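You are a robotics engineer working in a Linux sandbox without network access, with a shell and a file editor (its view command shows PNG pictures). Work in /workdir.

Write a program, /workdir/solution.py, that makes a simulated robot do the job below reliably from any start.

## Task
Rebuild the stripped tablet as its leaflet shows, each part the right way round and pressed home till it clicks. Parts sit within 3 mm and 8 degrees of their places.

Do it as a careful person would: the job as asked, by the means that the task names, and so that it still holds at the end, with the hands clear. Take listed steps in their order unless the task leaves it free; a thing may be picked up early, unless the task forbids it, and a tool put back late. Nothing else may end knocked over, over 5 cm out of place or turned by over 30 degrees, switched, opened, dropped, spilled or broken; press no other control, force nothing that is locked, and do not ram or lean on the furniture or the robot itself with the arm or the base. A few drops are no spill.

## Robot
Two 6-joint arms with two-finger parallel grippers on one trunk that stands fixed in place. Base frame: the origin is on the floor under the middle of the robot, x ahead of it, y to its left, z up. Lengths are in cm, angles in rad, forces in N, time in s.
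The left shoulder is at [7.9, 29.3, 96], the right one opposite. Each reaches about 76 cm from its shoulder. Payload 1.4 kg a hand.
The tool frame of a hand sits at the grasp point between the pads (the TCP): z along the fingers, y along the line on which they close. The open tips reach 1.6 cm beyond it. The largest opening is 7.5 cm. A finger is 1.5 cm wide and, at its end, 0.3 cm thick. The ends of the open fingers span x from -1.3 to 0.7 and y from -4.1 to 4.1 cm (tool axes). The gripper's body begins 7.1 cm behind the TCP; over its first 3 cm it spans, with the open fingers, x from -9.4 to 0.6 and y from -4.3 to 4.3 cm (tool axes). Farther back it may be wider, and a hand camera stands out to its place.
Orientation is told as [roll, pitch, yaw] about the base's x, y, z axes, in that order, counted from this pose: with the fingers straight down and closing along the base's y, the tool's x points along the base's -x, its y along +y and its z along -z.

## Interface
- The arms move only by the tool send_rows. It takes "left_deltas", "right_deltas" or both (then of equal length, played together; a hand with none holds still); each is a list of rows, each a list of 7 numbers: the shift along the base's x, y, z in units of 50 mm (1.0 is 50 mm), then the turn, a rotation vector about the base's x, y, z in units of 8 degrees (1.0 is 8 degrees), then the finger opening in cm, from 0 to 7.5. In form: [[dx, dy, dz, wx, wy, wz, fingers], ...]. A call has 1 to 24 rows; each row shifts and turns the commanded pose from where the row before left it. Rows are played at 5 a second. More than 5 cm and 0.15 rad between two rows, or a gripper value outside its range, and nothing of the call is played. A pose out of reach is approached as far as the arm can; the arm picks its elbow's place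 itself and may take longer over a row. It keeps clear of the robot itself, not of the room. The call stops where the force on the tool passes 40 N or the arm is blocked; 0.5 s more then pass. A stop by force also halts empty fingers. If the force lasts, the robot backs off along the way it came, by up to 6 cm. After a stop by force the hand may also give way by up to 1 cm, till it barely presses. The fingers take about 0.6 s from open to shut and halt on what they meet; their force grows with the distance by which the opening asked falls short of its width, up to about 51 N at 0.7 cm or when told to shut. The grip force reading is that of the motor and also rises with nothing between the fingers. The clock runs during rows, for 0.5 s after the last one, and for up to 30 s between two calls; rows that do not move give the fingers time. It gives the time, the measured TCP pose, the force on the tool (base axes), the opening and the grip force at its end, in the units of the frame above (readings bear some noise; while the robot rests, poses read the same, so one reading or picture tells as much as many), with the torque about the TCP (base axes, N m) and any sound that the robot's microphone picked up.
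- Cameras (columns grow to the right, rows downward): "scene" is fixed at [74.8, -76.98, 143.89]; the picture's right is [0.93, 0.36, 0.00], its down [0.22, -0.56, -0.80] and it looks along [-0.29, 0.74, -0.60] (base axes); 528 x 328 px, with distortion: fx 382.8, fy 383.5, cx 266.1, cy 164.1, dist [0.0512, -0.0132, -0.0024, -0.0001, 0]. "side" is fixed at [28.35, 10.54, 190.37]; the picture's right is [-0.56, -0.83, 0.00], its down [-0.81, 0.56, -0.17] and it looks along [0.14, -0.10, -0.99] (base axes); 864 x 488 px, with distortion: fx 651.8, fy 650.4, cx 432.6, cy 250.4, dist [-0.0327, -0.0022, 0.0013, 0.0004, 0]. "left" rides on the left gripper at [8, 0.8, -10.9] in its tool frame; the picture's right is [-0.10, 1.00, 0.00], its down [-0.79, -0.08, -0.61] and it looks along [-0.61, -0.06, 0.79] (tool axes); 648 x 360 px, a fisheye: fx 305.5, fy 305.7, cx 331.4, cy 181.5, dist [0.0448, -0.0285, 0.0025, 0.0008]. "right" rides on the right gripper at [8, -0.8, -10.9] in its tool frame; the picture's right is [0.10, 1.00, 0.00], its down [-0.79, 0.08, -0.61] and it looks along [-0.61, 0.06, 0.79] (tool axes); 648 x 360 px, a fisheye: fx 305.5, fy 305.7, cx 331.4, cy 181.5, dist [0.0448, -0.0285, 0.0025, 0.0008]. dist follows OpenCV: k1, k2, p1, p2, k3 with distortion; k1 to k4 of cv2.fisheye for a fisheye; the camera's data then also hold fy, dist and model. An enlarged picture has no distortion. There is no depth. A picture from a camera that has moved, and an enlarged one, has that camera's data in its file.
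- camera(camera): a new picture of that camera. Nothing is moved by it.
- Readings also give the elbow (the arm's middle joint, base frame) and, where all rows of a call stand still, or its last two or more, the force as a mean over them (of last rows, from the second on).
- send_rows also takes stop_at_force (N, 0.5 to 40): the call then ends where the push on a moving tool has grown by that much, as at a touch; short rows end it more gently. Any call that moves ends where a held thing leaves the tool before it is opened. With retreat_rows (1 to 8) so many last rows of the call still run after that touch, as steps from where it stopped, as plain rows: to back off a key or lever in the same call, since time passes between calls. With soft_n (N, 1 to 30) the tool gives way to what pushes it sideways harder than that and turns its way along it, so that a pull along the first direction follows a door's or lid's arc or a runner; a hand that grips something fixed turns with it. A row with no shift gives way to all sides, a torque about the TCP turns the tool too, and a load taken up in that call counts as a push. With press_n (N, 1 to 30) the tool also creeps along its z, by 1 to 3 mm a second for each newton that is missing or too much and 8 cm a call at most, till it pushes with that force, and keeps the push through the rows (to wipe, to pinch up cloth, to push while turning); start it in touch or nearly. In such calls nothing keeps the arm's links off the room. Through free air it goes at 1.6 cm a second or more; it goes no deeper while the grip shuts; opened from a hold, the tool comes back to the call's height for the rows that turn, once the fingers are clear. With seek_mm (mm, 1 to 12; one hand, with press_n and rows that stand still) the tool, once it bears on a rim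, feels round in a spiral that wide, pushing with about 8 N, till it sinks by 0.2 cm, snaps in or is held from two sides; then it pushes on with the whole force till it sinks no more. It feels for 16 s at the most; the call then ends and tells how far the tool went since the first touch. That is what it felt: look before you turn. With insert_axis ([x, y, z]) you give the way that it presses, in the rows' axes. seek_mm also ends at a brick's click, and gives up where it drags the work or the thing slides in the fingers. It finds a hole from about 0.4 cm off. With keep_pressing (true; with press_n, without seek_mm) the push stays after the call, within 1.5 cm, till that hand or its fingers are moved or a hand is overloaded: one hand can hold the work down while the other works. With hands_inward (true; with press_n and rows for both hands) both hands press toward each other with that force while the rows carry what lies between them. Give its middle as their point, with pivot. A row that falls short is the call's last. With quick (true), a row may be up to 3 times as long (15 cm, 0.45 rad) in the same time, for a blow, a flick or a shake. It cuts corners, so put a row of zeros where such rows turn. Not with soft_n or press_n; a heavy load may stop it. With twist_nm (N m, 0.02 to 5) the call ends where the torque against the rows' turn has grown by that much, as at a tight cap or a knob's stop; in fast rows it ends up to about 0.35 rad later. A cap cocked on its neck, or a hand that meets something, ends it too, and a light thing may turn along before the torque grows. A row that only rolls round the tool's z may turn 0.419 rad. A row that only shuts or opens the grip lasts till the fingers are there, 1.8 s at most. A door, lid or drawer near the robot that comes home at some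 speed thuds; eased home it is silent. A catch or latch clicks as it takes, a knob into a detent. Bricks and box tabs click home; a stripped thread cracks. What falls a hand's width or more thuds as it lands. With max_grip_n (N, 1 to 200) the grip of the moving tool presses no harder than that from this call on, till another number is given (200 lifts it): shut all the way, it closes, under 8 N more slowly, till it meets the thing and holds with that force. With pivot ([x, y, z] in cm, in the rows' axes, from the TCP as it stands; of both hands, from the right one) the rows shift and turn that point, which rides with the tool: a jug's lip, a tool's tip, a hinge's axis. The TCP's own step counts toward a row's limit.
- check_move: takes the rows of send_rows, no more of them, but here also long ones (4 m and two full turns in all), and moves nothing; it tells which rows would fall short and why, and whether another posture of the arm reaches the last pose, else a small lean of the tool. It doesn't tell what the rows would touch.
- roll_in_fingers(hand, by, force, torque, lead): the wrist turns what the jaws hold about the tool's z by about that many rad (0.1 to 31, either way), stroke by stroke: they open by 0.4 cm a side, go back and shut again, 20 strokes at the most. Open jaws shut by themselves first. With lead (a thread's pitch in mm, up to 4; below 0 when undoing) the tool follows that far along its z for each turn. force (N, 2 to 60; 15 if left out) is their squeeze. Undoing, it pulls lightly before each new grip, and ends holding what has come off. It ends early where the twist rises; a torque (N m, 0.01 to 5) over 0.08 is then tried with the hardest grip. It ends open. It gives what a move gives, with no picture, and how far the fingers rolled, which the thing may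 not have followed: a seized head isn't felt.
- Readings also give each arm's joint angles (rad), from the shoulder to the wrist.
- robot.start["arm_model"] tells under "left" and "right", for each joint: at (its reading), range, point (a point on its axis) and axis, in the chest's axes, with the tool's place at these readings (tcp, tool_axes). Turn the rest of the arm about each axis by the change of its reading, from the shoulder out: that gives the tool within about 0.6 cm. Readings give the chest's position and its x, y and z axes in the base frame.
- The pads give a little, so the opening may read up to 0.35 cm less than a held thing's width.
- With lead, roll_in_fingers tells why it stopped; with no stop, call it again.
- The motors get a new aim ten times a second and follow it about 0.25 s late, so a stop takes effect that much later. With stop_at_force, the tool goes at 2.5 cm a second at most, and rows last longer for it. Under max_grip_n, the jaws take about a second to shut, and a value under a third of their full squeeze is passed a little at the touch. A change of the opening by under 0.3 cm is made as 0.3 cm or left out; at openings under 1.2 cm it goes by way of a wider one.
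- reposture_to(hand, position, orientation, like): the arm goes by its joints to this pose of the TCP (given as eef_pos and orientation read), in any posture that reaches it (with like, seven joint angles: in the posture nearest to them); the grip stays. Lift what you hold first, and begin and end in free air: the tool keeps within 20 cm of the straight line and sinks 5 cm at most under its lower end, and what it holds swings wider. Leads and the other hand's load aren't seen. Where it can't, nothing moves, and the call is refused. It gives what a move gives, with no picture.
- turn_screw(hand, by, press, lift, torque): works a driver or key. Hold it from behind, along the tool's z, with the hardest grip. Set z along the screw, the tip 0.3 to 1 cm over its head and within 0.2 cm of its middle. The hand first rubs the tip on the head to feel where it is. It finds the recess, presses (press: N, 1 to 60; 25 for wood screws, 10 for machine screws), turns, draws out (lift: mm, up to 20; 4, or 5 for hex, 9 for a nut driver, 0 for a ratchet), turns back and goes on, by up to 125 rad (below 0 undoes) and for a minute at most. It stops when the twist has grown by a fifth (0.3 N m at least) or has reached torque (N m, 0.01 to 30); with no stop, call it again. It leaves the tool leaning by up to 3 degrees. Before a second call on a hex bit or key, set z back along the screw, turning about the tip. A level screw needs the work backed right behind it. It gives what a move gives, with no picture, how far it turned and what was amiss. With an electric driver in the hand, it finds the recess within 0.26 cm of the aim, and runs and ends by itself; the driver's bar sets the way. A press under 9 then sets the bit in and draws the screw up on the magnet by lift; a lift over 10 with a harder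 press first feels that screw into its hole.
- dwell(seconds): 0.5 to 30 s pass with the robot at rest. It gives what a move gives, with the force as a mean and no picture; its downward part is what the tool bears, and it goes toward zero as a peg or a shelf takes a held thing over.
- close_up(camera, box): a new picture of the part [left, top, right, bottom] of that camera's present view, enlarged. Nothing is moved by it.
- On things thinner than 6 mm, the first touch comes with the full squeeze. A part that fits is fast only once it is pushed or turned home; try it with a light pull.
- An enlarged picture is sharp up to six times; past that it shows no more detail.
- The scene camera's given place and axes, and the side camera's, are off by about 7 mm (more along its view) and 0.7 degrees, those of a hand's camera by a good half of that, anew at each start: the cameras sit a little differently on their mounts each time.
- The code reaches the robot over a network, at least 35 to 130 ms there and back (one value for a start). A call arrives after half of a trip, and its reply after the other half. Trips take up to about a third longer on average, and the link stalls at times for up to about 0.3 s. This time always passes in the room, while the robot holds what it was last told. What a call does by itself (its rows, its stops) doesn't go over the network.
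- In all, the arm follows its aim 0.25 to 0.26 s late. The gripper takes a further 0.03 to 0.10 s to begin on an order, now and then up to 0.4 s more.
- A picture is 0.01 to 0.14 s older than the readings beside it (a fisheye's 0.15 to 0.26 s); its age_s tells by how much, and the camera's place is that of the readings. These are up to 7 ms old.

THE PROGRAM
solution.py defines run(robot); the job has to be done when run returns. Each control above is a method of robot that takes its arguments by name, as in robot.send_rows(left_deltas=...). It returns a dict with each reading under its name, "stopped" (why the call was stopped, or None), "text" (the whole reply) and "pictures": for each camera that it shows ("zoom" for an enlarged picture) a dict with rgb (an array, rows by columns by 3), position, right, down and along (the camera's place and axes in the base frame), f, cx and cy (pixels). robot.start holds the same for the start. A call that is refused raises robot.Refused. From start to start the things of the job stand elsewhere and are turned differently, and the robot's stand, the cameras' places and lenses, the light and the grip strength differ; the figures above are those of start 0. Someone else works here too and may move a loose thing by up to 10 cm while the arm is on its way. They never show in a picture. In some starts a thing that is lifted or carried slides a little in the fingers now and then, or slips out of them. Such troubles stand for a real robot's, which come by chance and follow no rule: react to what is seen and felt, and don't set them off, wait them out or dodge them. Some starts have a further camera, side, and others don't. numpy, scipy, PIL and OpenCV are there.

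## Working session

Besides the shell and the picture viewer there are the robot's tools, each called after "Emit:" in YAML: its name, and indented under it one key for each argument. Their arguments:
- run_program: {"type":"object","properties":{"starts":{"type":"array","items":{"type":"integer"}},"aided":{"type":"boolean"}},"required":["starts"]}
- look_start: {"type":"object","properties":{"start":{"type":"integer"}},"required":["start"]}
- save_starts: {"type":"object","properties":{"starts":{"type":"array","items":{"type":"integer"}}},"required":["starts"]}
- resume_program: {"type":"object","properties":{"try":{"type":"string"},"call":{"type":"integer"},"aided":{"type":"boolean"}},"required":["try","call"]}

Start 0 reads:
clock: 0.0
left_eef_pos: [35.49, 17.5, 95.25]
left_orientation: [-0.007, -0.01, -0.01]
left_ft_force: [0.1, 0.1, -0.3]
left_wrist_torque: [0.01, 0.0, 0.02]
left_width: 7.49
left_grip_force: 0.0
left_joint angles: [0.353, 0.333, 0.0, 1.541, 1.255, 1.569, 0.342]
left_elbow: [16.01, 26.32, 120.88]
right_eef_pos: [26.36, -45.76, 98.35]
right_orientation: [0.007, 0.007, -0.012]
right_ft_force: [0.0, 0.0, -0.1]
right_wrist_torque: [0.03, 0.0, -0.03]
right_width: 7.49
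right_grip_force: 0.1
right_joint angles: [-0.571, 0.091, 0.0, 1.719, 1.342, 1.569, -0.557]
right_elbow: [9.72, -32.39, 122.29]
chest position: [-0.01, -0.01, 96.01]
chest axes: [[1.0, -0.0002, 0.0], [0.0002, 1.0, 0.0], [0.0, 0.0, 1.0]]
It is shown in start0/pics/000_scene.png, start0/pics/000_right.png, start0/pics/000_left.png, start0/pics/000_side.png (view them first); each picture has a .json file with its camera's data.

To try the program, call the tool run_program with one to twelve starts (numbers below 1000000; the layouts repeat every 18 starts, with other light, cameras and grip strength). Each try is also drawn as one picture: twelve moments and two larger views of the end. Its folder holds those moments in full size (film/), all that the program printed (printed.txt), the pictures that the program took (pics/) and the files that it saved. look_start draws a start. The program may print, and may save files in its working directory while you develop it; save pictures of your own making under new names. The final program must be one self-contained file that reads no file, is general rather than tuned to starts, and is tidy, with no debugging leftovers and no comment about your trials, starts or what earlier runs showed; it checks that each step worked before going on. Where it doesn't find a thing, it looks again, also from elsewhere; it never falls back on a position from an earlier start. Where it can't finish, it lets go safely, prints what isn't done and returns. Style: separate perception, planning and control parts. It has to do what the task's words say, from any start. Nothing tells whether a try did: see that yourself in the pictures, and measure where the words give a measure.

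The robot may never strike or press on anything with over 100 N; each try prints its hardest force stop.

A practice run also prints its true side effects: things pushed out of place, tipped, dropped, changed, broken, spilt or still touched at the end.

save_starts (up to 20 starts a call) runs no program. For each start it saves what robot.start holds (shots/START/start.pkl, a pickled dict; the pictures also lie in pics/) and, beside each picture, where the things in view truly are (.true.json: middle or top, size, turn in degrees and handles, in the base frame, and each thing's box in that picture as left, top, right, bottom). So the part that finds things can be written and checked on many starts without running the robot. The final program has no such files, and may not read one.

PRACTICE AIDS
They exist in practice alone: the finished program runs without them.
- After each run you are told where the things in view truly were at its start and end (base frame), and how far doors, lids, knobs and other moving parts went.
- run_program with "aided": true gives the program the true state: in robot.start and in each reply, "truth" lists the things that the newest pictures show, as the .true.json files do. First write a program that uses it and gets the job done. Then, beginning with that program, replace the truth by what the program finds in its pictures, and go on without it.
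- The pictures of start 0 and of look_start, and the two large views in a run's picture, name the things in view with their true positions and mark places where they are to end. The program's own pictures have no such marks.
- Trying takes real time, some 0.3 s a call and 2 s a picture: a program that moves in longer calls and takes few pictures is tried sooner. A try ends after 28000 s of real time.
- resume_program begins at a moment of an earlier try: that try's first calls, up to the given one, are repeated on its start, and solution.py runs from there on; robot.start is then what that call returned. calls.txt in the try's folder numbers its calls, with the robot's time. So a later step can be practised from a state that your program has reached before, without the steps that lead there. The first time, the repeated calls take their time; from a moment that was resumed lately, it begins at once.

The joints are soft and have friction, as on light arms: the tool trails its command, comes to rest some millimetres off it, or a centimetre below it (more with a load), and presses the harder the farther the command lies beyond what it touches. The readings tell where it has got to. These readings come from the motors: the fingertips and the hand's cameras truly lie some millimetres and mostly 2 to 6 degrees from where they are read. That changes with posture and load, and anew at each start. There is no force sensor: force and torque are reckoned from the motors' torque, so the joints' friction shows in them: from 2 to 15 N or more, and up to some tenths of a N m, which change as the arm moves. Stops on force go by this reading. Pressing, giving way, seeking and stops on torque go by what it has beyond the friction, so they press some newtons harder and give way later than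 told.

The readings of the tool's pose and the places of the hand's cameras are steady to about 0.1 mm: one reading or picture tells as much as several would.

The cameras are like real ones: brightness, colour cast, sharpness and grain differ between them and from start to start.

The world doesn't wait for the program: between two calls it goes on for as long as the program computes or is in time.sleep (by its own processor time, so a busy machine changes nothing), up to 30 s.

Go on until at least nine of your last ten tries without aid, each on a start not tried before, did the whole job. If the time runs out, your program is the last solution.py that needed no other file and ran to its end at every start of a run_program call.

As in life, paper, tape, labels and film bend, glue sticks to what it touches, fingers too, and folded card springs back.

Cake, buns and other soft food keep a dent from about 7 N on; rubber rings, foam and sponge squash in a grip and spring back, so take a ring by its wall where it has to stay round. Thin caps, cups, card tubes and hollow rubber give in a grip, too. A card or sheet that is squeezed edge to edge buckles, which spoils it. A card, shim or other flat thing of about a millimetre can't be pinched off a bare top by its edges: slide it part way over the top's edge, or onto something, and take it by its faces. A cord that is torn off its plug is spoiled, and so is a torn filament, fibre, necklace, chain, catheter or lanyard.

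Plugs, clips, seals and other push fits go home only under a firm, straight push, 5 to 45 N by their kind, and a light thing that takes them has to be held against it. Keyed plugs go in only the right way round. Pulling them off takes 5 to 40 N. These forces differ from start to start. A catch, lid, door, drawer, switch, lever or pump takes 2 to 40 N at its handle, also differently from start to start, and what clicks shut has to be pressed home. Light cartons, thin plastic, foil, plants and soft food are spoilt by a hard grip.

```bash
cd /workdir; ls -laR . | head -50; cat start0/pics/*.json; nproc; free -g; python3 -c "import cv2, scipy, numpy; print(cv2.__version__, scipy.__version__, numpy.__version__)"
```

```text
.:
total 16
drwxr-xr-x  4 agent agent 4096 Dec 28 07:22 .
drwxr-xr-x 22 root  root  4096 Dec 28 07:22 ..
drwxr-xr-x  2 agent agent 4096 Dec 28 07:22 pics
drwxr-xr-x  3 agent agent 4096 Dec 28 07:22 start0

./pics:
total 8
drwxr-xr-x 2 agent agent 4096 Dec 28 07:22 .
drwxr-xr-x 4 agent agent 4096 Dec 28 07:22 ..

./start0:
total 12
drwxr-xr-x 3 agent agent 4096 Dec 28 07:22 .
drwxr-xr-x 4 agent agent 4096 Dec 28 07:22 ..
drwxr-xr-x 2 agent agent 4096 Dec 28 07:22 pics

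./start0/pics:
total 1636
drwxr-xr-x 2 agent agent   4096 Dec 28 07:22 .
drwxr-xr-x 3 agent agent   4096 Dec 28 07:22 ..
-rw-r--r-- 1 agent agent    274 Jan  1  1970 000_left.json
-rw-r--r-- 1 agent agent 399416 Jan  1  1970 000_left.png
-rw-r--r-- 1 agent agent    273 Jan  1  1970 000_right.json
-rw-r--r-- 1 agent agent 370550 Jan  1  1970 000_right.png
-rw-r--r-- 1 agent agent    275 Jan  1  1970 000_scene.json
-rw-r--r-- 1 agent agent 266232 Jan  1  1970 000_scene.png
-rw-r--r-- 1 agent agent    274 Jan  1  1970 000_side.json
-rw-r--r-- 1 agent agent 610161 Jan  1  1970 000_side.png
{"position": [27.34, 18.46, 106.03], "right": [0.1083, 0.9941, -0.0054], "down": [0.7788, -0.0814, 0.6219], "along": [0.6178, -0.0716, -0.7831], "f": 305.5, "cx": 331.4, "cy": 181.5, "fy": 305.7, "dist": [0.0448, -0.0285, 0.0025, 0.0008], "model": "fisheye", "age_s": 0.194}{"position": [18.32, -46.53, 109.28], "right": [-0.0851, 0.9964, 0.0071], "down": [0.7913, 0.0633, 0.6081], "along": [0.6054, 0.0574, -0.7939], "f": 305.5, "cx": 331.4, "cy": 181.5, "fy": 305.7, "dist": [0.0448, -0.0285, 0.0025, 0.0008], "model": "fisheye", "age_s": 0.225}{"position": [74.8, -76.98, 143.89], "right": [0.9323, 0.3616, 0.0], "down": [0.2185, -0.5635, -0.7967], "along": [-0.2881, 0.7428, -0.6044], "f": 382.8, "cx": 266.1, "cy": 164.1, "fy": 383.5, "dist": [0.0512, -0.0132, -0.0024, -0.0001, 0], "model": "radial", "age_s": 0.095}{"position": [28.35, 10.54, 190.37], "right": [-0.5642, -0.8257, 0.0], "down": [-0.8133, 0.5557, -0.1721], "along": [0.1421, -0.0971, -0.9851], "f": 651.8, "cx": 432.6, "cy": 250.4, "fy": 650.4, "dist": [-0.0327, -0.0022, 0.0013, 0.0004, 0], "model": "radial", "age_s": 0.1}2
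               total        used        free      shared  buff/cache   available
Mem:               3           0           3           0           0           3
Swap:              0           0           0
4.12.0 1.16.1 2.3.5
```

View /workdir/start0/pics/000_scene.png

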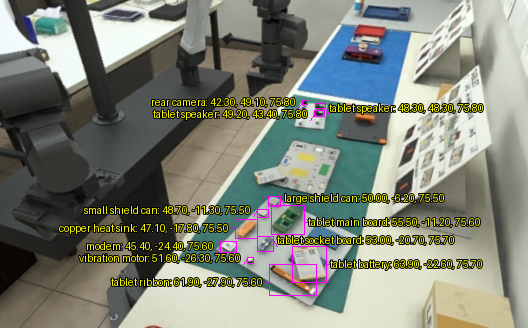

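View /workdir/start0/pics/000_side.png

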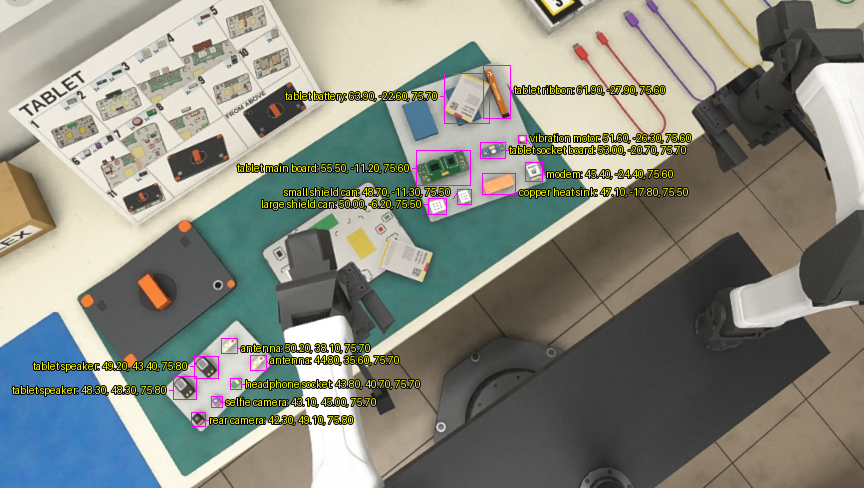

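View /workdir/start0/pics/000_left.png

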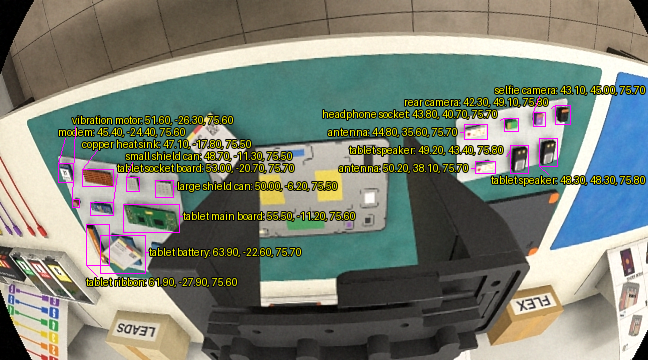

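View /workdir/start0/pics/000_right.png

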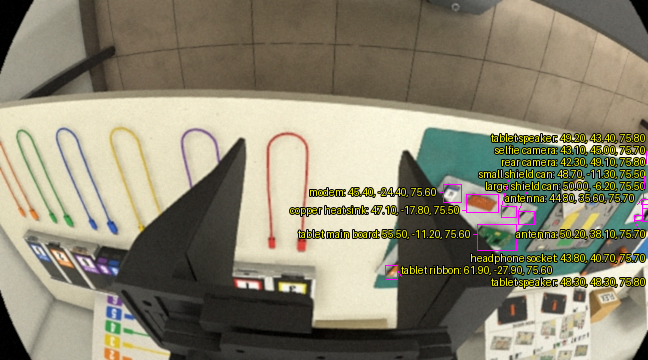

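Emit:
save_starts:
  starts: [0,1,2,3,4,5,6,7,8,9,10,11,12,13,14,15,16,17]

```text
shots/0: start.pkl, pics/000_scene.true.json, pics/000_right.true.json, pics/000_left.true.json, pics/000_side.true.json
shots/1: start.pkl, pics/000_scene.true.json, pics/000_right.true.json, pics/000_left.true.json, pics/000_side.true.json
shots/2: start.pkl, pics/000_scene.true.json, pics/000_right.true.json, pics/000_left.true.json, pics/000_side.true.json
shots/3: start.pkl, pics/000_scene.true.json, pics/000_right.true.json, pics/000_left.true.json, pics/000_side.true.json
shots/4: start.pkl, pics/000_scene.true.json, pics/000_right.true.json, pics/000_left.true.json, pics/000_side.true.json
shots/5: start.pkl, pics/000_scene.true.json, pics/000_right.true.json, pics/000_left.true.json, pics/000_side.true.json
shots/6: start.pkl, pics/000_scene.true.json, pics/000_right.true.json, pics/000_left.true.json, pics/000_side.true.json
shots/7: start.pkl, pics/000_scene.true.json, pics/000_right.true.json, pics/000_left.true.json, pics/000_side.true.json
shots/8: start.pkl, pics/000_scene.true.json, pics/000_right.true.json, pics/000_left.true.json, pics/000_side.true.json
shots/9: start.pkl, pics/000_scene.true.json, pics/000_right.true.json, pics/000_left.true.json, pics/000_side.true.json
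shots/10: start.pkl, pics/000_scene.true.json, pics/000_right.true.json, pics/000_left.true.json, pics/000_side.true.json
shots/11: start.pkl, pics/000_scene.true.json, pics/000_right.true.json, pics/000_left.true.json, pics/000_side.true.json
shots/12: start.pkl, pics/000_scene.true.json, pics/000_right.true.json, pics/000_left.true.json, pics/000_side.true.json
shots/13: start.pkl, pics/000_scene.true.json, pics/000_right.true.json, pics/000_left.true.json, pics/000_side.true.json
shots/14: start.pkl, pics/000_scene.true.json, pics/000_right.true.json, pics/000_left.true.json, pics/000_side.true.json
shots/15: start.pkl, pics/000_scene.true.json, pics/000_right.true.json, pics/000_left.true.json, pics/000_side.true.json
shots/16: start.pkl, pics/000_scene.true.json, pics/000_right.true.json, pics/000_left.true.json, pics/000_side.true.json
shots/17: start.pkl, pics/000_scene.true.json, pics/000_right.true.json, pics/000_left.true.json, pics/000_side.true.json
```

```bash
cd /workdir; ls shots/*/pics | head -40; cat shots/0/pics/000_side.true.json; python3 -c "
import pickle
s=pickle.load(open('shots/0/start.pkl','rb'))
for k,v in s.items():
    if k=='pictures':
        for c,p in v.items(): print(c,{a:(b if a!='rgb' else b.shape) for a,b in p.items()})
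    else: print(k,v)
"
```

```text
shots/0/pics:
000_left.json
000_left.png
000_left.true.json
000_right.json
000_right.png
000_right.true.json
000_scene.json
000_scene.png
000_scene.true.json
000_side.json
000_side.png
000_side.true.json

shots/1/pics:
000_left.json
000_left.png
000_left.true.json
000_right.json
000_right.png
000_right.true.json
000_scene.json
000_scene.png
000_scene.true.json
000_side.json
000_side.png
000_side.true.json

shots/10/pics:
000_left.json
000_left.png
000_left.true.json
000_right.json
000_right.png
000_right.true.json
000_scene.json
000_scene.png
000_scene.true.json
000_side.json
000_side.png
{"time_s": 0.0, "things": [{"name": "tablet main board", "centre": [55.5, -11.2, 75.6], "size": [9.2, 4.0, 0.3], "yaw": -104.0, "tilt": 0, "foot_top_z": [75.4, 75.7], "box": [416, 150, 470, 185]}, {"name": "tablet socket board", "centre": [53.0, -20.7, 75.7], "size": [4.4, 1.6, 0.6], "yaw": -104.0, "tilt": 0, "foot_top_z": [75.4, 76.0], "box": [480, 142, 505, 158]}, {"name": "large shield can", "centre": [50.0, -6.2, 75.5], "size": [2.6, 2.2, 0.3], "yaw": -104.0, "tilt": 0, "foot_top_z": [75.4, 75.7], "box": [428, 198, 446, 214]}, {"name": "small shield can", "centre": [48.7, -11.3, 75.5], "size": [1.8, 2.2, 0.3], "yaw": -104.0, "tilt": 0, "foot_top_z": [75.4, 75.7], "box": [457, 189, 471, 204]}, {"name": "copper heat sink", "centre": [47.1, -17.8, 75.5], "size": [5.6, 2.2, 0.3], "yaw": -104.0, "tilt": 0, "foot_top_z": [75.4, 75.7], "box": [482, 173, 515, 194]}, {"name": "tablet ribbon", "centre": [61.9, -27.9, 75.6], "size": [1.4, 10.7, 0.4], "yaw": -106.0, "tilt": 0, "foot_top_z": [75.4, 75.8], "box": [483, 65, 510, 118]}, {"name": "rear camera", "centre": [42.3, 49.1, 75.8], "size": [1.4, 1.9, 0.7], "yaw": -80.0, "tilt": 0, "foot_top_z": [75.4, 76.1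], "box": [191, 412, 205, 426]}, {"name": "selfie camera", "centre": [43.1, 45.0, 75.7], "size": [1.1, 1.6, 0.6], "yaw": -80.0, "tilt": 0, "foot_top_z": [75.4, 75.9], "box": [211, 396, 222, 407]}, {"name": "modem", "centre": [45.4, -24.4, 75.6], "size": [2.2, 3.0, 0.4], "yaw": -104.0, "tilt": 0, "foot_top_z": [75.4, 75.8], "box": [525, 162, 542, 181]}, {"name": "headphone socket", "centre": [43.8, 40.7, 75.7], "size": [1.6, 1.0, 0.6], "yaw": -80.0, "tilt": 0, "foot_top_z": [75.4, 76.0], "box": [230, 378, 241, 389]}, {"name": "vibration motor", "centre": [51.6, -26.3, 75.6], "size": [1.3, 1.3, 0.5], "yaw": -104.0, "tilt": 0, "foot_top_z": [75.4, 75.9], "box": [518, 135, 526, 143]}, {"name": "antenna", "centre": [44.8, 35.6, 75.7], "size": [2.8, 1.0, 0.6], "yaw": -80.0, "tilt": 0, "foot_top_z": [75.4, 75.9], "box": [250, 355, 266, 370]}, {"name": "antenna", "centre": [50.2, 38.1, 75.7], "size": [2.8, 1.0, 0.6], "yaw": -80.0, "tilt": 0, "foot_top_z": [75.4, 75.9], "box": [221, 338, 237, 353]}, {"name": "tablet speaker", "centre": [48.3, 48.3, 75.8], "size": [2.0, 3.6, 0.7], "yaw": -80.0, "tilt": 0, "foot_top_z": [75.4, 76.1], "box": [173, 376, 196, 399]}, {"name": "tablet speaker", "centre": [49.2, 43.4, 75.8], "size": [2.0, 3.6, 0.7], "yaw": -80.0, "tilt": 0, "foot_top_z": [75.4, 76.1], "box": [194, 356, 218, 378]}, {"name": "tablet battery", "centre": [63.9, -22.6, 75.7], "size": [5.6, 8.4, 0.7], "yaw": 30.0, "tilt": 0, "foot_top_z": [75.4, 76.1], "box": [444, 73, 489, 123]}]}stopped None
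text clock: 0.0
left_eef_pos: [35.49, 17.5, 95.25]
left_orientation: [-0.007, -0.01, -0.01]
left_ft_force: [0.1, 0.1, -0.3]
left_wrist_torque: [0.01, 0.0, 0.02]
left_width: 7.49
left_grip_force: 0.0
left_joint angles: [0.353, 0.333, 0.0, 1.541, 1.255, 1.569, 0.342]
left_elbow: [16.01, 26.32, 120.88]
right_eef_pos: [26.36, -45.76, 98.35]
right_orientation: [0.007, 0.007, -0.012]
right_ft_force: [0.0, 0.0, -0.1]
right_wrist_torque: [0.03, 0.0, -0.03]
right_width: 7.49
right_grip_force: 0.1
right_joint angles: [-0.571, 0.091, 0.0, 1.719, 1.342, 1.569, -0.557]
right_elbow: [9.72, -32.39, 122.29]
chest position: [-0.01, -0.01, 96.01]
chest axes: [[1.0, -0.0002, 0.0], [0.0002, 1.0, 0.0], [0.0, 0.0, 1.0]]
clock 0.0
left_eef_pos [35.49, 17.5, 95.25]
left_orientation [-0.007, -0.01, -0.01]
left_ft_force [0.1, 0.1, -0.3]
left_wrist_torque [0.01, 0.0, 0.02]
left_width 7.49
left_grip_force 0.0
left_joint angles [0.353, 0.333, 0.0, 1.541, 1.255, 1.569, 0.342]
left_elbow [16.01, 26.32, 120.88]
right_eef_pos [26.36, -45.76, 98.35]
right_orientation [0.007, 0.007, -0.012]
right_ft_force [0.0, 0.0, -0.1]
right_wrist_torque [0.03, 0.0, -0.03]
right_width 7.49
right_grip_force 0.1
right_joint angles [-0.571, 0.091, 0.0, 1.719, 1.342, 1.569, -0.557]
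right_elbow [9.72, -32.39, 122.29]
chest position [-0.01, -0.01, 96.01]
chest axes [[1.0, -0.0002, 0.0], [0.0002, 1.0, 0.0], [0.0, 0.0, 1.0]]
scene {'position': array([ 74.8 , -76.98, 143.89]), 'right': array([0.9323, 0.3616, 0.    ]), 'down': array([ 0.2185, -0.5635, -0.7967]), 'along': array([-0.2881,  0.7428, -0.6044]), 'f': 382.8, 'cx': 266.1, 'cy': 164.1, 'fy': 383.5, 'dist': array([ 0.0512, -0.0132, -0.0024, -0.0001,  0.    ]), 'model': 'radial', 'age_s': 0.095, 'rgb': (328, 528, 3)}
right {'position': array([ 18.32, -46.53, 109.28]), 'right': array([-0.0851,  0.9964,  0.0071]), 'down': array([0.7913, 0.0633, 0.6081]), 'along': array([ 0.6054,  0.0574, -0.7939]), 'f': 305.5, 'cx': 331.4, 'cy': 181.5, 'fy': 305.7, 'dist': array([ 0.0448, -0.0285,  0.0025,  0.0008]), 'model': 'fisheye', 'age_s': 0.225, 'rgb': (360, 648, 3)}
left {'position': array([ 27.34,  18.46, 106.03]), 'right': array([ 0.1083,  0.9941, -0.0054]), 'down': array([ 0.7788, -0.0814,  0.6219]), 'along': array([ 0.6178, -0.0716, -0.7831]), 'f': 305.5, 'cx': 331.4, 'cy': 181.5, 'fy': 305.7, 'dist': array([ 0.0448, -0.0285,  0.0025,  0.0008]), 'model': 'fisheye', 'age_s': 0.194, 'rgb': (360, 648, 3)}
side {'position': array([ 28.35,  10.54, 190.37]), 'right': array([-0.5642, -0.8257,  0.    ]), 'down': array([-0.8133,  0.5557, -0.1721]), 'along': array([ 0.1421, -0.0971, -0.9851]), 'f': 651.8, 'cx': 432.6, 'cy': 250.4, 'fy': 650.4, 'dist': array([-0.0327, -0.0022,  0.0013,  0.0004,  0.    ]), 'model': 'radial', 'age_s': 0.1, 'rgb': (488, 864, 3)}
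arm_model {'left': {'at': [0.35291, 0.33406, 0.0, 1.5406, 1.25437, 1.56853, 0.34226], 'range': [[-2.58309, 3.01942], [-1.53589, 2.05949], [0.0, 0.0], [0.03491, 3.05433], [-1.53589, 1.53589], [0.03491, 3.10669], [-2.05949, 2.05949]], 'point': [[6.0, 30.0, -4.09], [7.88, 29.31, 0.0], [7.88, 29.31, 0.0], [16.0, 26.31, 24.94], [39.62, 17.61, 23.33], [43.41, 16.22, 15.98], [39.75, 17.56, 12.41]], 'axis': [[0.0, 0.0, -1.0], [0.3457, 0.9383, 0.0], [0.0, 0.0, 0.0], [0.3457, 0.9383, 0.0], [0.3457, 0.9383, 0.0], [0.9383, -0.3457, 0.0126], [-0.011, 0.0064, 0.9999]], 'slides': [False, False, False, False, False, False, False], 'tcp': [35.49, 17.52, -0.74], 'tool_axes': [[-0.9999, 0.0107, -0.0111], [0.0108, 0.9999, -0.0063], [0.011, -0.0064, -0.9999]]}, 'right': {'at': [-0.5702, 0.08988, 0.0, 1.71863, 1.34251, 1.56835, -0.55763], 'range': [[-2.58309, 3.01942], [-1.53589, 2.05949], [0.0, 0.0], [0.03491, 3.05433], [-1.53589, 1.53589], [0.03491, 3.10669], [-2.05949, 2.05949]], 'point': [[6.0, -30.0, -4.09], [7.68, -31.08, 0.0], [7.68, -31.08, 0.0], [9.68, -32.36, 26.29], [30.91, -45.97, 26.35], [34.18, -48.07, 18.92], [30.83, -45.91, 15.43]], 'axis': [[0.0, 0.0, 1.0], [0.5398, 0.8418, 0.0], [0.0, 0.0, 0.0], [0.5398, 0.8418, 0.0], [0.5398, 0.8418, 0.0], [-0.8418, 0.5398, 0.0094], [-0.0066, 0.0071, -1.0]], 'slides': [False, False, False, False, False, False, False], 'tcp': [26.35, -45.76, 2.36], 'tool_axes': [[-0.9999, 0.0126, 0.0067], [0.0126, 0.9999, 0.007], [-0.0066, 0.0071, -1.0]]}}
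```

```bash
cd /workdir; python3 -c "
import json,glob,pickle
for s in range(18):
    st=pickle.load(open(f'shots/{s}/start.pkl','rb'))
    print('=====',s,list(st['pictures']), st['left_eef_pos'], st['right_eef_pos'], st['chest position'])
    seen={}
    for f in sorted(glob.glob(f'shots/{s}/pics/*.true.json')):
        for t in json.load(open(f))['things']:
            seen[(t['name'],tuple(t['centre']))]=t
    for k,t in sorted(seen.items()):
        print('  ',t['name'],t['centre'],t['size'],t['yaw'],t['tilt'],{a:b for a,b in t.items() if a not in('name','centre','size','yaw','tilt','box')})
" > alltrue.txt; head -120 alltrue.txt; grep ===== alltrue.txt
```

```text
===== 0 ['scene', 'right', 'left', 'side'] [35.49, 17.5, 95.25] [26.36, -45.76, 98.35] [-0.01, -0.01, 96.01]
   antenna [44.8, 35.6, 75.7] [2.8, 1.0, 0.6] -80.0 0 {'foot_top_z': [75.4, 75.9]}
   antenna [50.2, 38.1, 75.7] [2.8, 1.0, 0.6] -80.0 0 {'foot_top_z': [75.4, 75.9]}
   copper heat sink [47.1, -17.8, 75.5] [5.6, 2.2, 0.3] -104.0 0 {'foot_top_z': [75.4, 75.7]}
   headphone socket [43.8, 40.7, 75.7] [1.6, 1.0, 0.6] -80.0 0 {'foot_top_z': [75.4, 76.0]}
   large shield can [50.0, -6.2, 75.5] [2.6, 2.2, 0.3] -104.0 0 {'foot_top_z': [75.4, 75.7]}
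   modem [45.4, -24.4, 75.6] [2.2, 3.0, 0.4] -104.0 0 {'foot_top_z': [75.4, 75.8]}
   rear camera [42.3, 49.1, 75.8] [1.4, 1.9, 0.7] -80.0 0 {'foot_top_z': [75.4, 76.1]}
   selfie camera [43.1, 45.0, 75.7] [1.1, 1.6, 0.6] -80.0 0 {'foot_top_z': [75.4, 75.9]}
   small shield can [48.7, -11.3, 75.5] [1.8, 2.2, 0.3] -104.0 0 {'foot_top_z': [75.4, 75.7]}
   tablet battery [63.9, -22.6, 75.7] [5.6, 8.4, 0.7] 30.0 0 {'foot_top_z': [75.4, 76.1]}
   tablet main board [55.5, -11.2, 75.6] [9.2, 4.0, 0.3] -104.0 0 {'foot_top_z': [75.4, 75.7]}
   tablet ribbon [61.9, -27.9, 75.6] [1.4, 10.7, 0.4] -106.0 0 {'foot_top_z': [75.4, 75.8]}
   tablet socket board [53.0, -20.7, 75.7] [4.4, 1.6, 0.6] -104.0 0 {'foot_top_z': [75.4, 76.0]}
   tablet speaker [48.3, 48.3, 75.8] [2.0, 3.6, 0.7] -80.0 0 {'foot_top_z': [75.4, 76.1]}
   tablet speaker [49.2, 43.4, 75.8] [2.0, 3.6, 0.7] -80.0 0 {'foot_top_z': [75.4, 76.1]}
   vibration motor [51.6, -26.3, 75.6] [1.3, 1.3, 0.5] -104.0 0 {'foot_top_z': [75.4, 75.9]}
===== 1 ['scene', 'right', 'left', 'side'] [35.77, 47.93, 95.37] [31.96, -23.39, 98.1] [-0.01, -0.0, 96.0]
   antenna [26.3, 35.7, 75.7] [2.8, 1.0, 0.6] -94.0 0 {'foot_top_z': [75.4, 75.9]}
   antenna [32.1, 36.8, 75.7] [2.8, 1.0, 0.6] -94.0 0 {'foot_top_z': [75.4, 75.9]}
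   copper heat sink [28.6, -23.6, 75.5] [5.6, 2.2, 0.3] -90.0 0 {'foot_top_z': [75.4, 75.7]}
   headphone socket [26.7, 40.8, 75.7] [1.6, 1.0, 0.6] -94.0 0 {'foot_top_z': [75.4, 76.0]}
   large shield can [28.6, -11.7, 75.5] [2.6, 2.2, 0.3] -90.0 0 {'foot_top_z': [75.4, 75.7]}
   modem [28.6, -30.5, 75.6] [2.2, 3.0, 0.4] -90.0 0 {'foot_top_z': [75.4, 75.8]}
   rear camera [27.3, 49.4, 75.8] [1.4, 1.9, 0.7] -94.0 0 {'foot_top_z': [75.4, 76.1]}
   selfie camera [27.0, 45.2, 75.7] [1.1, 1.6, 0.6] -94.0 0 {'foot_top_z': [75.4, 75.9]}
   small shield can [28.6, -16.9, 75.5] [1.8, 2.2, 0.3] -90.0 0 {'foot_top_z': [75.4, 75.7]}
   tablet battery [28.5, 7.6, 74.9] [5.6, 8.4, 0.7] -143.0 4 {'foot_top_z': [74.2, 75.6]}
   tablet main board [35.1, -15.2, 75.6] [9.2, 4.0, 0.3] -90.0 0 {'foot_top_z': [75.4, 75.7]}
   tablet ribbon [45.5, -29.6, 75.6] [1.4, 10.7, 0.4] -90.0 0 {'foot_top_z': [75.4, 75.8]}
   tablet socket board [35.1, -25.0, 75.7] [4.4, 1.6, 0.6] -90.0 0 {'foot_top_z': [75.4, 76.0]}
   tablet speaker [32.5, 42.2, 75.8] [2.0, 3.6, 0.7] -94.0 0 {'foot_top_z': [75.4, 76.1]}
   tablet speaker [32.9, 47.2, 75.8] [2.0, 3.6, 0.7] -94.0 0 {'foot_top_z': [75.4, 76.1]}
   vibration motor [35.1, -30.8, 75.6] [1.3, 1.3, 0.5] -90.0 0 {'foot_top_z': [75.4, 75.9]}
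===== 2 ['scene', 'right', 'left', 'side'] [29.38, 40.94, 100.5] [22.02, -50.67, 97.43] [-0.02, 0.01, 96.0]
   antenna [44.2, 24.6, 75.7] [2.8, 1.0, 0.6] -107.0 0 {'foot_top_z': [75.4, 75.9]}
   antenna [50.1, 24.5, 75.7] [2.8, 1.0, 0.6] -107.0 0 {'foot_top_z': [75.4, 75.9]}
   copper heat sink [50.3, -34.3, 75.5] [5.6, 2.2, 0.3] -102.0 0 {'foot_top_z': [75.4, 75.7]}
   headphone socket [45.7, 29.6, 75.7] [1.6, 1.0, 0.6] -107.0 0 {'foot_top_z': [75.4, 76.0]}
   large shield can [52.7, -22.6, 75.5] [2.6, 2.2, 0.3] -102.0 0 {'foot_top_z': [75.4, 75.7]}
   modem [48.9, -41.0, 75.6] [2.2, 3.0, 0.4] -102.0 0 {'foot_top_z': [75.4, 75.8]}
   rear camera [48.1, 37.8, 75.8] [1.4, 1.9, 0.7] -107.0 0 {'foot_top_z': [75.4, 76.1]}
   selfie camera [46.9, 33.8, 75.7] [1.1, 1.6, 0.6] -107.0 0 {'foot_top_z': [75.4, 75.9]}
   small shield can [51.6, -27.7, 75.5] [1.8, 2.2, 0.3] -102.0 0 {'foot_top_z': [75.4, 75.7]}
   tablet battery [44.4, -16.7, 74.5] [5.6, 8.4, 0.7] -90.0 0 {'foot_top_z': [74.2, 74.9]}
   tablet main board [58.3, -27.3, 75.6] [9.2, 4.0, 0.3] -102.0 0 {'foot_top_z': [75.4, 75.7]}
   tablet ribbon [65.5, -43.6, 75.6] [1.4, 10.7, 0.4] -102.0 0 {'foot_top_z': [75.4, 75.8]}
   tablet socket board [56.3, -36.9, 75.7] [4.4, 1.6, 0.6] -102.0 0 {'foot_top_z': [75.4, 76.0]}
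   tablet speaker [51.7, 29.6, 75.8] [2.0, 3.6, 0.7] -107.0 0 {'foot_top_z': [75.4, 76.1]}
   tablet speaker [53.1, 34.4, 75.8] [2.0, 3.6, 0.7] -107.0 0 {'foot_top_z': [75.4, 76.1]}
   vibration motor [55.2, -42.7, 75.6] [1.3, 1.3, 0.5] -102.0 0 {'foot_top_z': [75.4, 75.9]}
===== 3 ['scene', 'right', 'left', 'side'] [30.47, 37.46, 94.82] [28.3, -31.78, 95.08] [-0.01, -0.0, 96.0]
   antenna [36.3, 19.2, 75.7] [2.8, 1.0, 0.6] -91.0 0 {'foot_top_z': [75.4, 75.9]}
   antenna [42.1, 20.6, 75.7] [2.8, 1.0, 0.6] -91.0 0 {'foot_top_z': [75.4, 75.9]}
   copper heat sink [35.5, -35.2, 75.5] [5.6, 2.2, 0.3] -87.0 0 {'foot_top_z': [75.4, 75.7]}
   headphone socket [36.4, 24.4, 75.7] [1.6, 1.0, 0.6] -91.0 0 {'foot_top_z': [75.4, 76.0]}
   large shield can [34.8, -23.3, 75.5] [2.6, 2.2, 0.3] -87.0 0 {'foot_top_z': [75.4, 75.7]}
   modem [36.0, -42.1, 75.6] [2.2, 3.0, 0.4] -87.0 0 {'foot_top_z': [75.4, 75.8]}
   rear camera [36.6, 33.0, 75.8] [1.4, 1.9, 0.7] -91.0 0 {'foot_top_z': [75.4, 76.1]}
   selfie camera [36.5, 28.8, 75.7] [1.1, 1.6, 0.6] -91.0 0 {'foot_top_z': [75.4, 75.9]}
   small shield can [35.1, -28.5, 75.5] [1.8, 2.2, 0.3] -87.0 0 {'foot_top_z': [75.4, 75.7]}
   tablet battery [41.1, -1.8, 75.0] [5.6, 8.4, 0.7] 21.0 0 {'foot_top_z': [74.7, 75.4]}
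   tablet main board [41.5, -26.3, 75.6] [9.2, 4.0, 0.3] -87.0 0 {'foot_top_z': [75.4, 75.7]}
   tablet ribbon [52.7, -40.1, 75.6] [1.4, 10.7, 0.4] -87.0 0 {'foot_top_z': [75.4, 75.8]}
   tablet socket board [42.1, -36.1, 75.7] [4.4, 1.6, 0.6] -87.0 0 {'foot_top_z': [75.4, 76.0]}
   tablet speaker [42.2, 26.0, 75.8] [2.0, 3.6, 0.7] -91.0 0 {'foot_top_z': [75.4, 76.1]}
   tablet speaker [42.3, 31.0, 75.8] [2.0, 3.6, 0.7] -91.0 0 {'foot_top_z': [75.4, 76.1]}
   vibration motor [42.5, -42.0, 75.6] [1.3, 1.3, 0.5] -87.0 0 {'foot_top_z': [75.4, 75.9]}
===== 4 ['scene', 'right', 'left', 'side'] [29.68, 40.1, 95.02] [30.69, -25.1, 95.13] [0.0, 0.0, 96.01]
   antenna [41.2, 32.4, 75.7] [2.8, 1.0, 0.6] -86.0 0 {'foot_top_z': [75.4, 75.9]}
   antenna [46.9, 34.4, 75.7] [2.8, 1.0, 0.6] -86.0 0 {'foot_top_z': [75.4, 75.9]}
   copper heat sink [39.4, -25.3, 75.5] [5.6, 2.2, 0.3] -90.0 0 {'foot_top_z': [75.4, 75.7]}
   headphone socket [40.9, 37.6, 75.7] [1.6, 1.0, 0.6] -86.0 0 {'foot_top_z': [75.4, 76.0]}
   large shield can [39.4, -13.4, 75.5] [2.6, 2.2, 0.3] -90.0 0 {'foot_top_z': [75.4, 75.7]}
   modem [39.4, -32.2, 75.6] [2.2, 3.0, 0.4] -90.0 0 {'foot_top_z': [75.4, 75.8]}
   rear camera [40.2, 46.2, 75.8] [1.4, 1.9, 0.7] -86.0 0 {'foot_top_z': [75.4, 76.1]}
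   selfie camera [40.5, 41.9, 75.7] [1.1, 1.6, 0.6] -86.0 0 {'foot_top_z': [75.4, 75.9]}
   small shield can [39.4, -18.6, 75.5] [1.8, 2.2, 0.3] -90.0 0 {'foot_top_z': [75.4, 75.7]}
   tablet battery [70.9, 15.0, 74.5] [5.6, 8.4, 0.7] -169.0 0 {'foot_top_z': [74.2, 74.9]}
   tablet main board [45.9, -16.8, 75.6] [9.2, 4.0, 0.3] -90.0 0 {'foot_top_z': [75.4, 75.7]}
   tablet ribbon [56.3, -31.2, 75.6] [1.4, 10.7, 0.4] -90.0 0 {'foot_top_z': [75.4, 75.8]}
   tablet socket board [45.9, -26.6, 75.7] [4.4, 1.6, 0.6] -90.0 0 {'foot_top_z': [75.4, 76.0]}
   tablet speaker [46.1, 44.8, 75.8] [2.0, 3.6, 0.7] -86.0 0 {'foot_top_z': [75.4, 76.1]}
   tablet speaker [46.5, 39.8, 75.8] [2.0, 3.6, 0.7] -86.0 0 {'foot_top_z': [75.4, 76.1]}
   vibration motor [45.9, -32.5, 75.6] [1.3, 1.3, 0.5] -90.0 0 {'foot_top_z': [75.4, 75.9]}
===== 5 ['scene', 'right', 'left', 'side'] [30.61, 37.81, 95.07] [35.81, -31.51, 95.19] [-0.01, -0.0, 96.0]
   antenna [33.7, 15.0, 75.7] [2.8, 1.0, 0.6] -88.0 0 {'foot_top_z': [75.4, 75.9]}
   antenna [39.4, 16.8, 75.7] [2.8, 1.0, 0.6] -88.0 0 {'foot_top_z': [75.4, 75.9]}
   copper heat sink [36.7, -36.4, 75.5] [5.6, 2.2, 0.3] -86.0 0 {'foot_top_z': [75.4, 75.7]}
   headphone socket [33.6, 20.2, 75.7] [1.6, 1.0, 0.6] -88.0 0 {'foot_top_z': [75.4, 76.0]}
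   large shield can [35.9, -24.5, 75.5] [2.6, 2.2, 0.3] -86.0 0 {'foot_top_z': [75.4, 75.7]}
   modem [37.2, -43.2, 75.6] [2.2, 3.0, 0.4] -86.0 0 {'foot_top_z': [75.4, 75.8]}
   rear camera [33.3, 28.8, 75.8] [1.4, 1.9, 0.7] -88.0 0 {'foot_top_z': [75.4, 76.1]}
   selfie camera [33.5, 24.6, 75.7] [1.1, 1.6, 0.6] -88.0 0 {'foot_top_z': [75.4, 75.9]}
   small shield can [36.2, -29.7, 75.5] [1.8, 2.2, 0.3] -86.0 0 {'foot_top_z': [75.4, 75.7]}
   tablet battery [56.5, -19.8, 75.2] [5.6, 8.4, 0.7] 28.0 8 {'foot_top_z': [74.2, 76.3]}
   tablet main board [42.6, -27.5, 75.6] [9.2, 4.0, 0.3] -86.0 0 {'foot_top_z': [75.4, 75.7]}
   tablet ribbon [53.9, -41.2, 75.6] [1.4, 10.7, 0.4] -86.0 0 {'foot_top_z': [75.4, 75.8]}
   tablet socket board [43.3, -37.2, 75.7] [4.4, 1.6, 0.6] -86.0 0 {'foot_top_z': [75.4, 76.0]}
   tablet speaker [39.1, 27.1, 75.8] [2.0, 3.6, 0.7] -88.0 0 {'foot_top_z': [75.4, 76.1]}
   tablet speaker [39.3, 22.2, 75.8] [2.0, 3.6, 0.7] -88.0 0 {'foot_top_z': [75.4, 76.1]}
   vibration motor [43.7, -43.1, 75.6] [1.3, 1.3, 0.5] -86.0 0 {'foot_top_z': [75.4, 75.9]}
===== 6 ['scene', 'right', 'left', 'side'] [30.01, 39.0, 94.87] [27.56, -28.57, 102.48] [-0.01, -0.0, 96.0]
   antenna [34.5, 21.5, 75.7] [2.8, 1.0, 0.6] -86.0 0 {'foot_top_z': [75.4, 75.9]}
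   antenna [40.1, 23.5, 75.7] [2.8, 1.0, 0.6] -86.0 0 {'foot_top_z': [75.4, 75.9]}
   copper heat sink [36.2, -30.0, 75.5] [5.6, 2.2, 0.3] -94.0 0 {'foot_top_z': [75.4, 75.7]}
   headphone socket [34.1, 26.7, 75.7] [1.6, 1.0, 0.6] -86.0 0 {'foot_top_z': [75.4, 76.0]}
   large shield can [37.0, -18.2, 75.5] [2.6, 2.2, 0.3] -94.0 0 {'foot_top_z': [75.4, 75.7]}
   modem [35.7, -36.9, 75.6] [2.2, 3.0, 0.4] -94.0 0 {'foot_top_z': [75.4, 75.8]}
   rear camera [33.5, 35.3, 75.8] [1.4, 1.9, 0.7] -86.0 0 {'foot_top_z': [75.4, 76.1]}
   selfie camera [33.8, 31.1, 75.7] [1.1, 1.6, 0.6] -86.0 0 {'foot_top_z': [75.4, 75.9]}
   small shield can [36.6, -23.4, 75.5] [1.8, 2.2, 0.3] -94.0 0 {'foot_top_z': [75.4, 75.7]}
   tablet battery [45.5, 9.2, 75.1] [5.6, 8.4, 0.7] -43.0 4 {'foot_top_z': [74.5, 75.7]}
   tablet main board [43.2, -22.1, 75.6] [9.2, 4.0, 0.3] -94.0 0 {'foot_top_z': [75.4, 75.7]}
   tablet ribbon [52.5, -37.2, 75.6] [1.4, 10.7, 0.4] -94.0 0 {'foot_top_z': [75.4, 75.8]}
   tablet socket board [42.5, -31.8, 75.7] [4.4, 1.6, 0.6] -94.0 0 {'foot_top_z': [75.4, 76.0]}
   tablet speaker [39.4, 33.9, 75.8] [2.0, 3.6, 0.7] -86.0 0 {'foot_top_z': [75.4, 76.1]}
   tablet speaker [39.7, 28.9, 75.8] [2.0, 3.6, 0.7] -86.0 0 {'foot_top_z': [75.4, 76.1]}
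   vibration motor [42.1, -37.7, 75.6] [1.3, 1.3, 0.5] -94.0 0 {'foot_top_z': [75.4, 75.9]}
===== 7 ['scene', 'right', 'left', 'side'] [25.19, 10.05, 101.86] [34.41, -19.22, 95.24] [-0.0, -0.0, 96.0]
===== 0 ['scene', 'right', 'left', 'side'] [35.49, 17.5, 95.25] [26.36, -45.76, 98.35] [-0.01, -0.01, 96.01]
===== 1 ['scene', 'right', 'left', 'side'] [35.77, 47.93, 95.37] [31.96, -23.39, 98.1] [-0.01, -0.0, 96.0]
===== 2 ['scene', 'right', 'left', 'side'] [29.38, 40.94, 100.5] [22.02, -50.67, 97.43] [-0.02, 0.01, 96.0]
===== 3 ['scene', 'right', 'left', 'side'] [30.47, 37.46, 94.82] [28.3, -31.78, 95.08] [-0.01, -0.0, 96.0]
===== 4 ['scene', 'right', 'left', 'side'] [29.68, 40.1, 95.02] [30.69, -25.1, 95.13] [0.0, 0.0, 96.01]
===== 5 ['scene', 'right', 'left', 'side'] [30.61, 37.81, 95.07] [35.81, -31.51, 95.19] [-0.01, -0.0, 96.0]
===== 6 ['scene', 'right', 'left', 'side'] [30.01, 39.0, 94.87] [27.56, -28.57, 102.48] [-0.01, -0.0, 96.0]
===== 7 ['scene', 'right', 'left', 'side'] [25.19, 10.05, 101.86] [34.41, -19.22, 95.24] [-0.0, -0.0, 96.0]
===== 8 ['scene', 'right', 'left', 'side'] [26.47, 6.22, 98.1] [31.94, -23.35, 97.31] [-0.02, 0.01, 96.0]
===== 9 ['scene', 'right', 'left', 'side'] [29.55, 39.97, 95.1] [30.39, -25.39, 97.56] [0.01, 0.03, 95.99]
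===== 10 ['scene', 'right', 'left', 'side'] [29.67, 40.02, 94.96] [32.6, -28.07, 95.22] [-0.01, -0.01, 96.01]
===== 11 ['scene', 'right', 'left', 'side'] [32.59, 7.96, 95.34] [23.74, -49.28, 99.95] [0.01, -0.01, 95.99]
===== 12 ['scene', 'right', 'left', 'side'] [28.21, 42.75, 99.64] [31.72, -23.09, 100.42] [0.02, -0.01, 96.01]
===== 13 ['scene', 'right', 'left', 'side'] [29.54, 40.12, 94.92] [31.78, -28.74, 95.17] [0.0, 0.01, 96.0]
===== 14 ['scene', 'right', 'left', 'side'] [28.73, 16.97, 101.09] [31.55, -10.19, 95.28] [0.0, -0.0, 96.0]
===== 15 ['scene', 'right', 'left', 'side'] [30.69, 54.64, 95.34] [31.11, -11.44, 98.32] [-0.0, 0.0, 96.0]
===== 16 ['scene', 'right', 'left', 'side'] [35.17, 17.91, 95.23] [31.35, -11.37, 99.17] [0.0, 0.01, 95.99]
===== 17 ['scene', 'right', 'left', 'side'] [26.77, 3.79, 99.44] [31.21, -33.71, 101.67] [-0.0, -0.0, 96.0]
```

View /workdir/shots/0/pics/000_side.png

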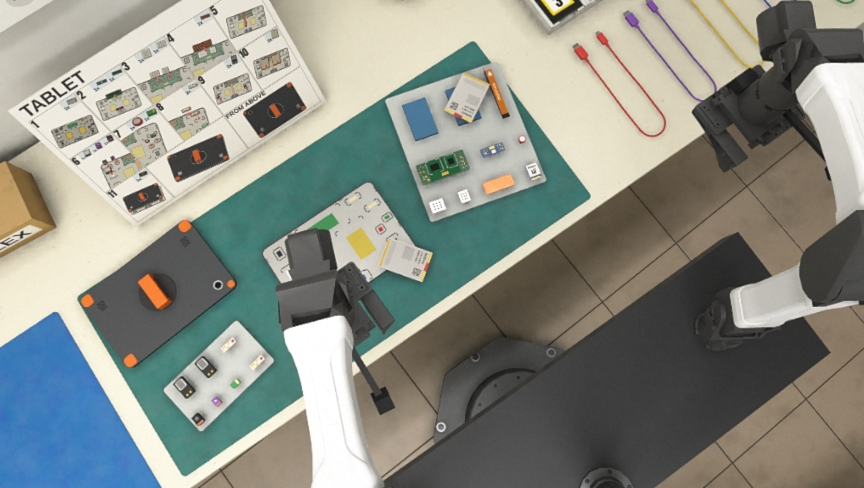

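```bash
cd /workdir; mkdir -p v; python3 -c "
from PIL import Image
for k in range(3):
    W=Image.new('RGB',(864*2,488*3))
    for i in range(6):
        s=k*6+i
        W.paste(Image.open(f'shots/{s}/pics/000_side.png'),((i%2)*864,(i//2)*488))
    W.save(f'v/side{k}.png')
"; grep -E "=====|battery" alltrue.txt; cut -d'[' -f1 alltrue.txt | sort | uniq -c | grep -v ====
```

```text
===== 0 ['scene', 'right', 'left', 'side'] [35.49, 17.5, 95.25] [26.36, -45.76, 98.35] [-0.01, -0.01, 96.01]
   tablet battery [63.9, -22.6, 75.7] [5.6, 8.4, 0.7] 30.0 0 {'foot_top_z': [75.4, 76.1]}
===== 1 ['scene', 'right', 'left', 'side'] [35.77, 47.93, 95.37] [31.96, -23.39, 98.1] [-0.01, -0.0, 96.0]
   tablet battery [28.5, 7.6, 74.9] [5.6, 8.4, 0.7] -143.0 4 {'foot_top_z': [74.2, 75.6]}
===== 2 ['scene', 'right', 'left', 'side'] [29.38, 40.94, 100.5] [22.02, -50.67, 97.43] [-0.02, 0.01, 96.0]
   tablet battery [44.4, -16.7, 74.5] [5.6, 8.4, 0.7] -90.0 0 {'foot_top_z': [74.2, 74.9]}
===== 3 ['scene', 'right', 'left', 'side'] [30.47, 37.46, 94.82] [28.3, -31.78, 95.08] [-0.01, -0.0, 96.0]
   tablet battery [41.1, -1.8, 75.0] [5.6, 8.4, 0.7] 21.0 0 {'foot_top_z': [74.7, 75.4]}
===== 4 ['scene', 'right', 'left', 'side'] [29.68, 40.1, 95.02] [30.69, -25.1, 95.13] [0.0, 0.0, 96.01]
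   tablet battery [70.9, 15.0, 74.5] [5.6, 8.4, 0.7] -169.0 0 {'foot_top_z': [74.2, 74.9]}
===== 5 ['scene', 'right', 'left', 'side'] [30.61, 37.81, 95.07] [35.81, -31.51, 95.19] [-0.01, -0.0, 96.0]
   tablet battery [56.5, -19.8, 75.2] [5.6, 8.4, 0.7] 28.0 8 {'foot_top_z': [74.2, 76.3]}
===== 6 ['scene', 'right', 'left', 'side'] [30.01, 39.0, 94.87] [27.56, -28.57, 102.48] [-0.01, -0.0, 96.0]
   tablet battery [45.5, 9.2, 75.1] [5.6, 8.4, 0.7] -43.0 4 {'foot_top_z': [74.5, 75.7]}
===== 7 ['scene', 'right', 'left', 'side'] [25.19, 10.05, 101.86] [34.41, -19.22, 95.24] [-0.0, -0.0, 96.0]
   tablet battery [61.0, 10.9, 74.5] [5.6, 8.4, 0.7] 147.0 0 {'foot_top_z': [74.2, 74.9]}
===== 8 ['scene', 'right', 'left', 'side'] [26.47, 6.22, 98.1] [31.94, -23.35, 97.31] [-0.02, 0.01, 96.0]
   tablet battery [32.1, -5.0, 74.8] [5.6, 8.4, 0.7] -56.0 3 {'foot_top_z': [74.2, 75.5]}
===== 9 ['scene', 'right', 'left', 'side'] [29.55, 39.97, 95.1] [30.39, -25.39, 97.56] [0.01, 0.03, 95.99]
   tablet battery [27.7, 1.4, 74.9] [5.6, 8.4, 0.7] -106.0 5 {'foot_top_z': [74.2, 75.6]}
===== 10 ['scene', 'right', 'left', 'side'] [29.67, 40.02, 94.96] [32.6, -28.07, 95.22] [-0.01, -0.01, 96.01]
   tablet battery [54.2, 4.8, 74.5] [5.6, 8.4, 0.7] -64.0 0 {'foot_top_z': [74.2, 74.9]}
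===== 11 ['scene', 'right', 'left', 'side'] [32.59, 7.96, 95.34] [23.74, -49.28, 99.95] [0.01, -0.01, 95.99]
   tablet battery [73.2, -12.5, 74.8] [5.6, 8.4, 0.7] -14.0 4 {'foot_top_z': [74.2, 75.5]}
===== 12 ['scene', 'right', 'left', 'side'] [28.21, 42.75, 99.64] [31.72, -23.09, 100.42] [0.02, -0.01, 96.01]
   tablet battery [38.3, 7.8, 74.9] [5.6, 8.4, 0.7] 20.0 9 {'foot_top_z': [74.2, 75.7]}
===== 13 ['scene', 'right', 'left', 'side'] [29.54, 40.12, 94.92] [31.78, -28.74, 95.17] [0.0, 0.01, 96.0]
   tablet battery [45.1, 2.6, 75.0] [5.6, 8.4, 0.7] 54.0 5 {'foot_top_z': [74.2, 75.8]}
===== 14 ['scene', 'right', 'left', 'side'] [28.73, 16.97, 101.09] [31.55, -10.19, 95.28] [0.0, -0.0, 96.0]
   tablet battery [57.2, 25.4, 74.5] [5.6, 8.4, 0.7] -51.0 0 {'foot_top_z': [74.2, 74.9]}
===== 15 ['scene', 'right', 'left', 'side'] [30.69, 54.64, 95.34] [31.11, -11.44, 98.32] [-0.0, 0.0, 96.0]
   tablet battery [64.1, -6.8, 75.7] [5.6, 8.4, 0.7] 144.0 0 {'foot_top_z': [75.4, 76.1]}
===== 16 ['scene', 'right', 'left', 'side'] [35.17, 17.91, 95.23] [31.35, -11.37, 99.17] [0.0, 0.01, 95.99]
   tablet battery [50.4, -13.9, 75.7] [5.6, 8.4, 0.7] 55.0 0 {'foot_top_z': [75.4, 76.1]}
===== 17 ['scene', 'right', 'left', 'side'] [26.77, 3.79, 99.44] [31.21, -33.71, 101.67] [-0.0, -0.0, 96.0]
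   tablet battery [47.3, -23.0, 75.4] [5.6, 8.4, 0.7] 93.0 18 {'foot_top_z': [74.2, 76.6]}
     36    antenna 
     18    copper heat sink 
     18    headphone socket 
     18    large shield can 
     18    modem 
     18    rear camera 
     18    selfie camera 
     18    small shield can 
     18    tablet battery 
     18    tablet main board 
     18    tablet ribbon 
     18    tablet socket board 
     36    tablet speaker 
     18    vibration motor 
```

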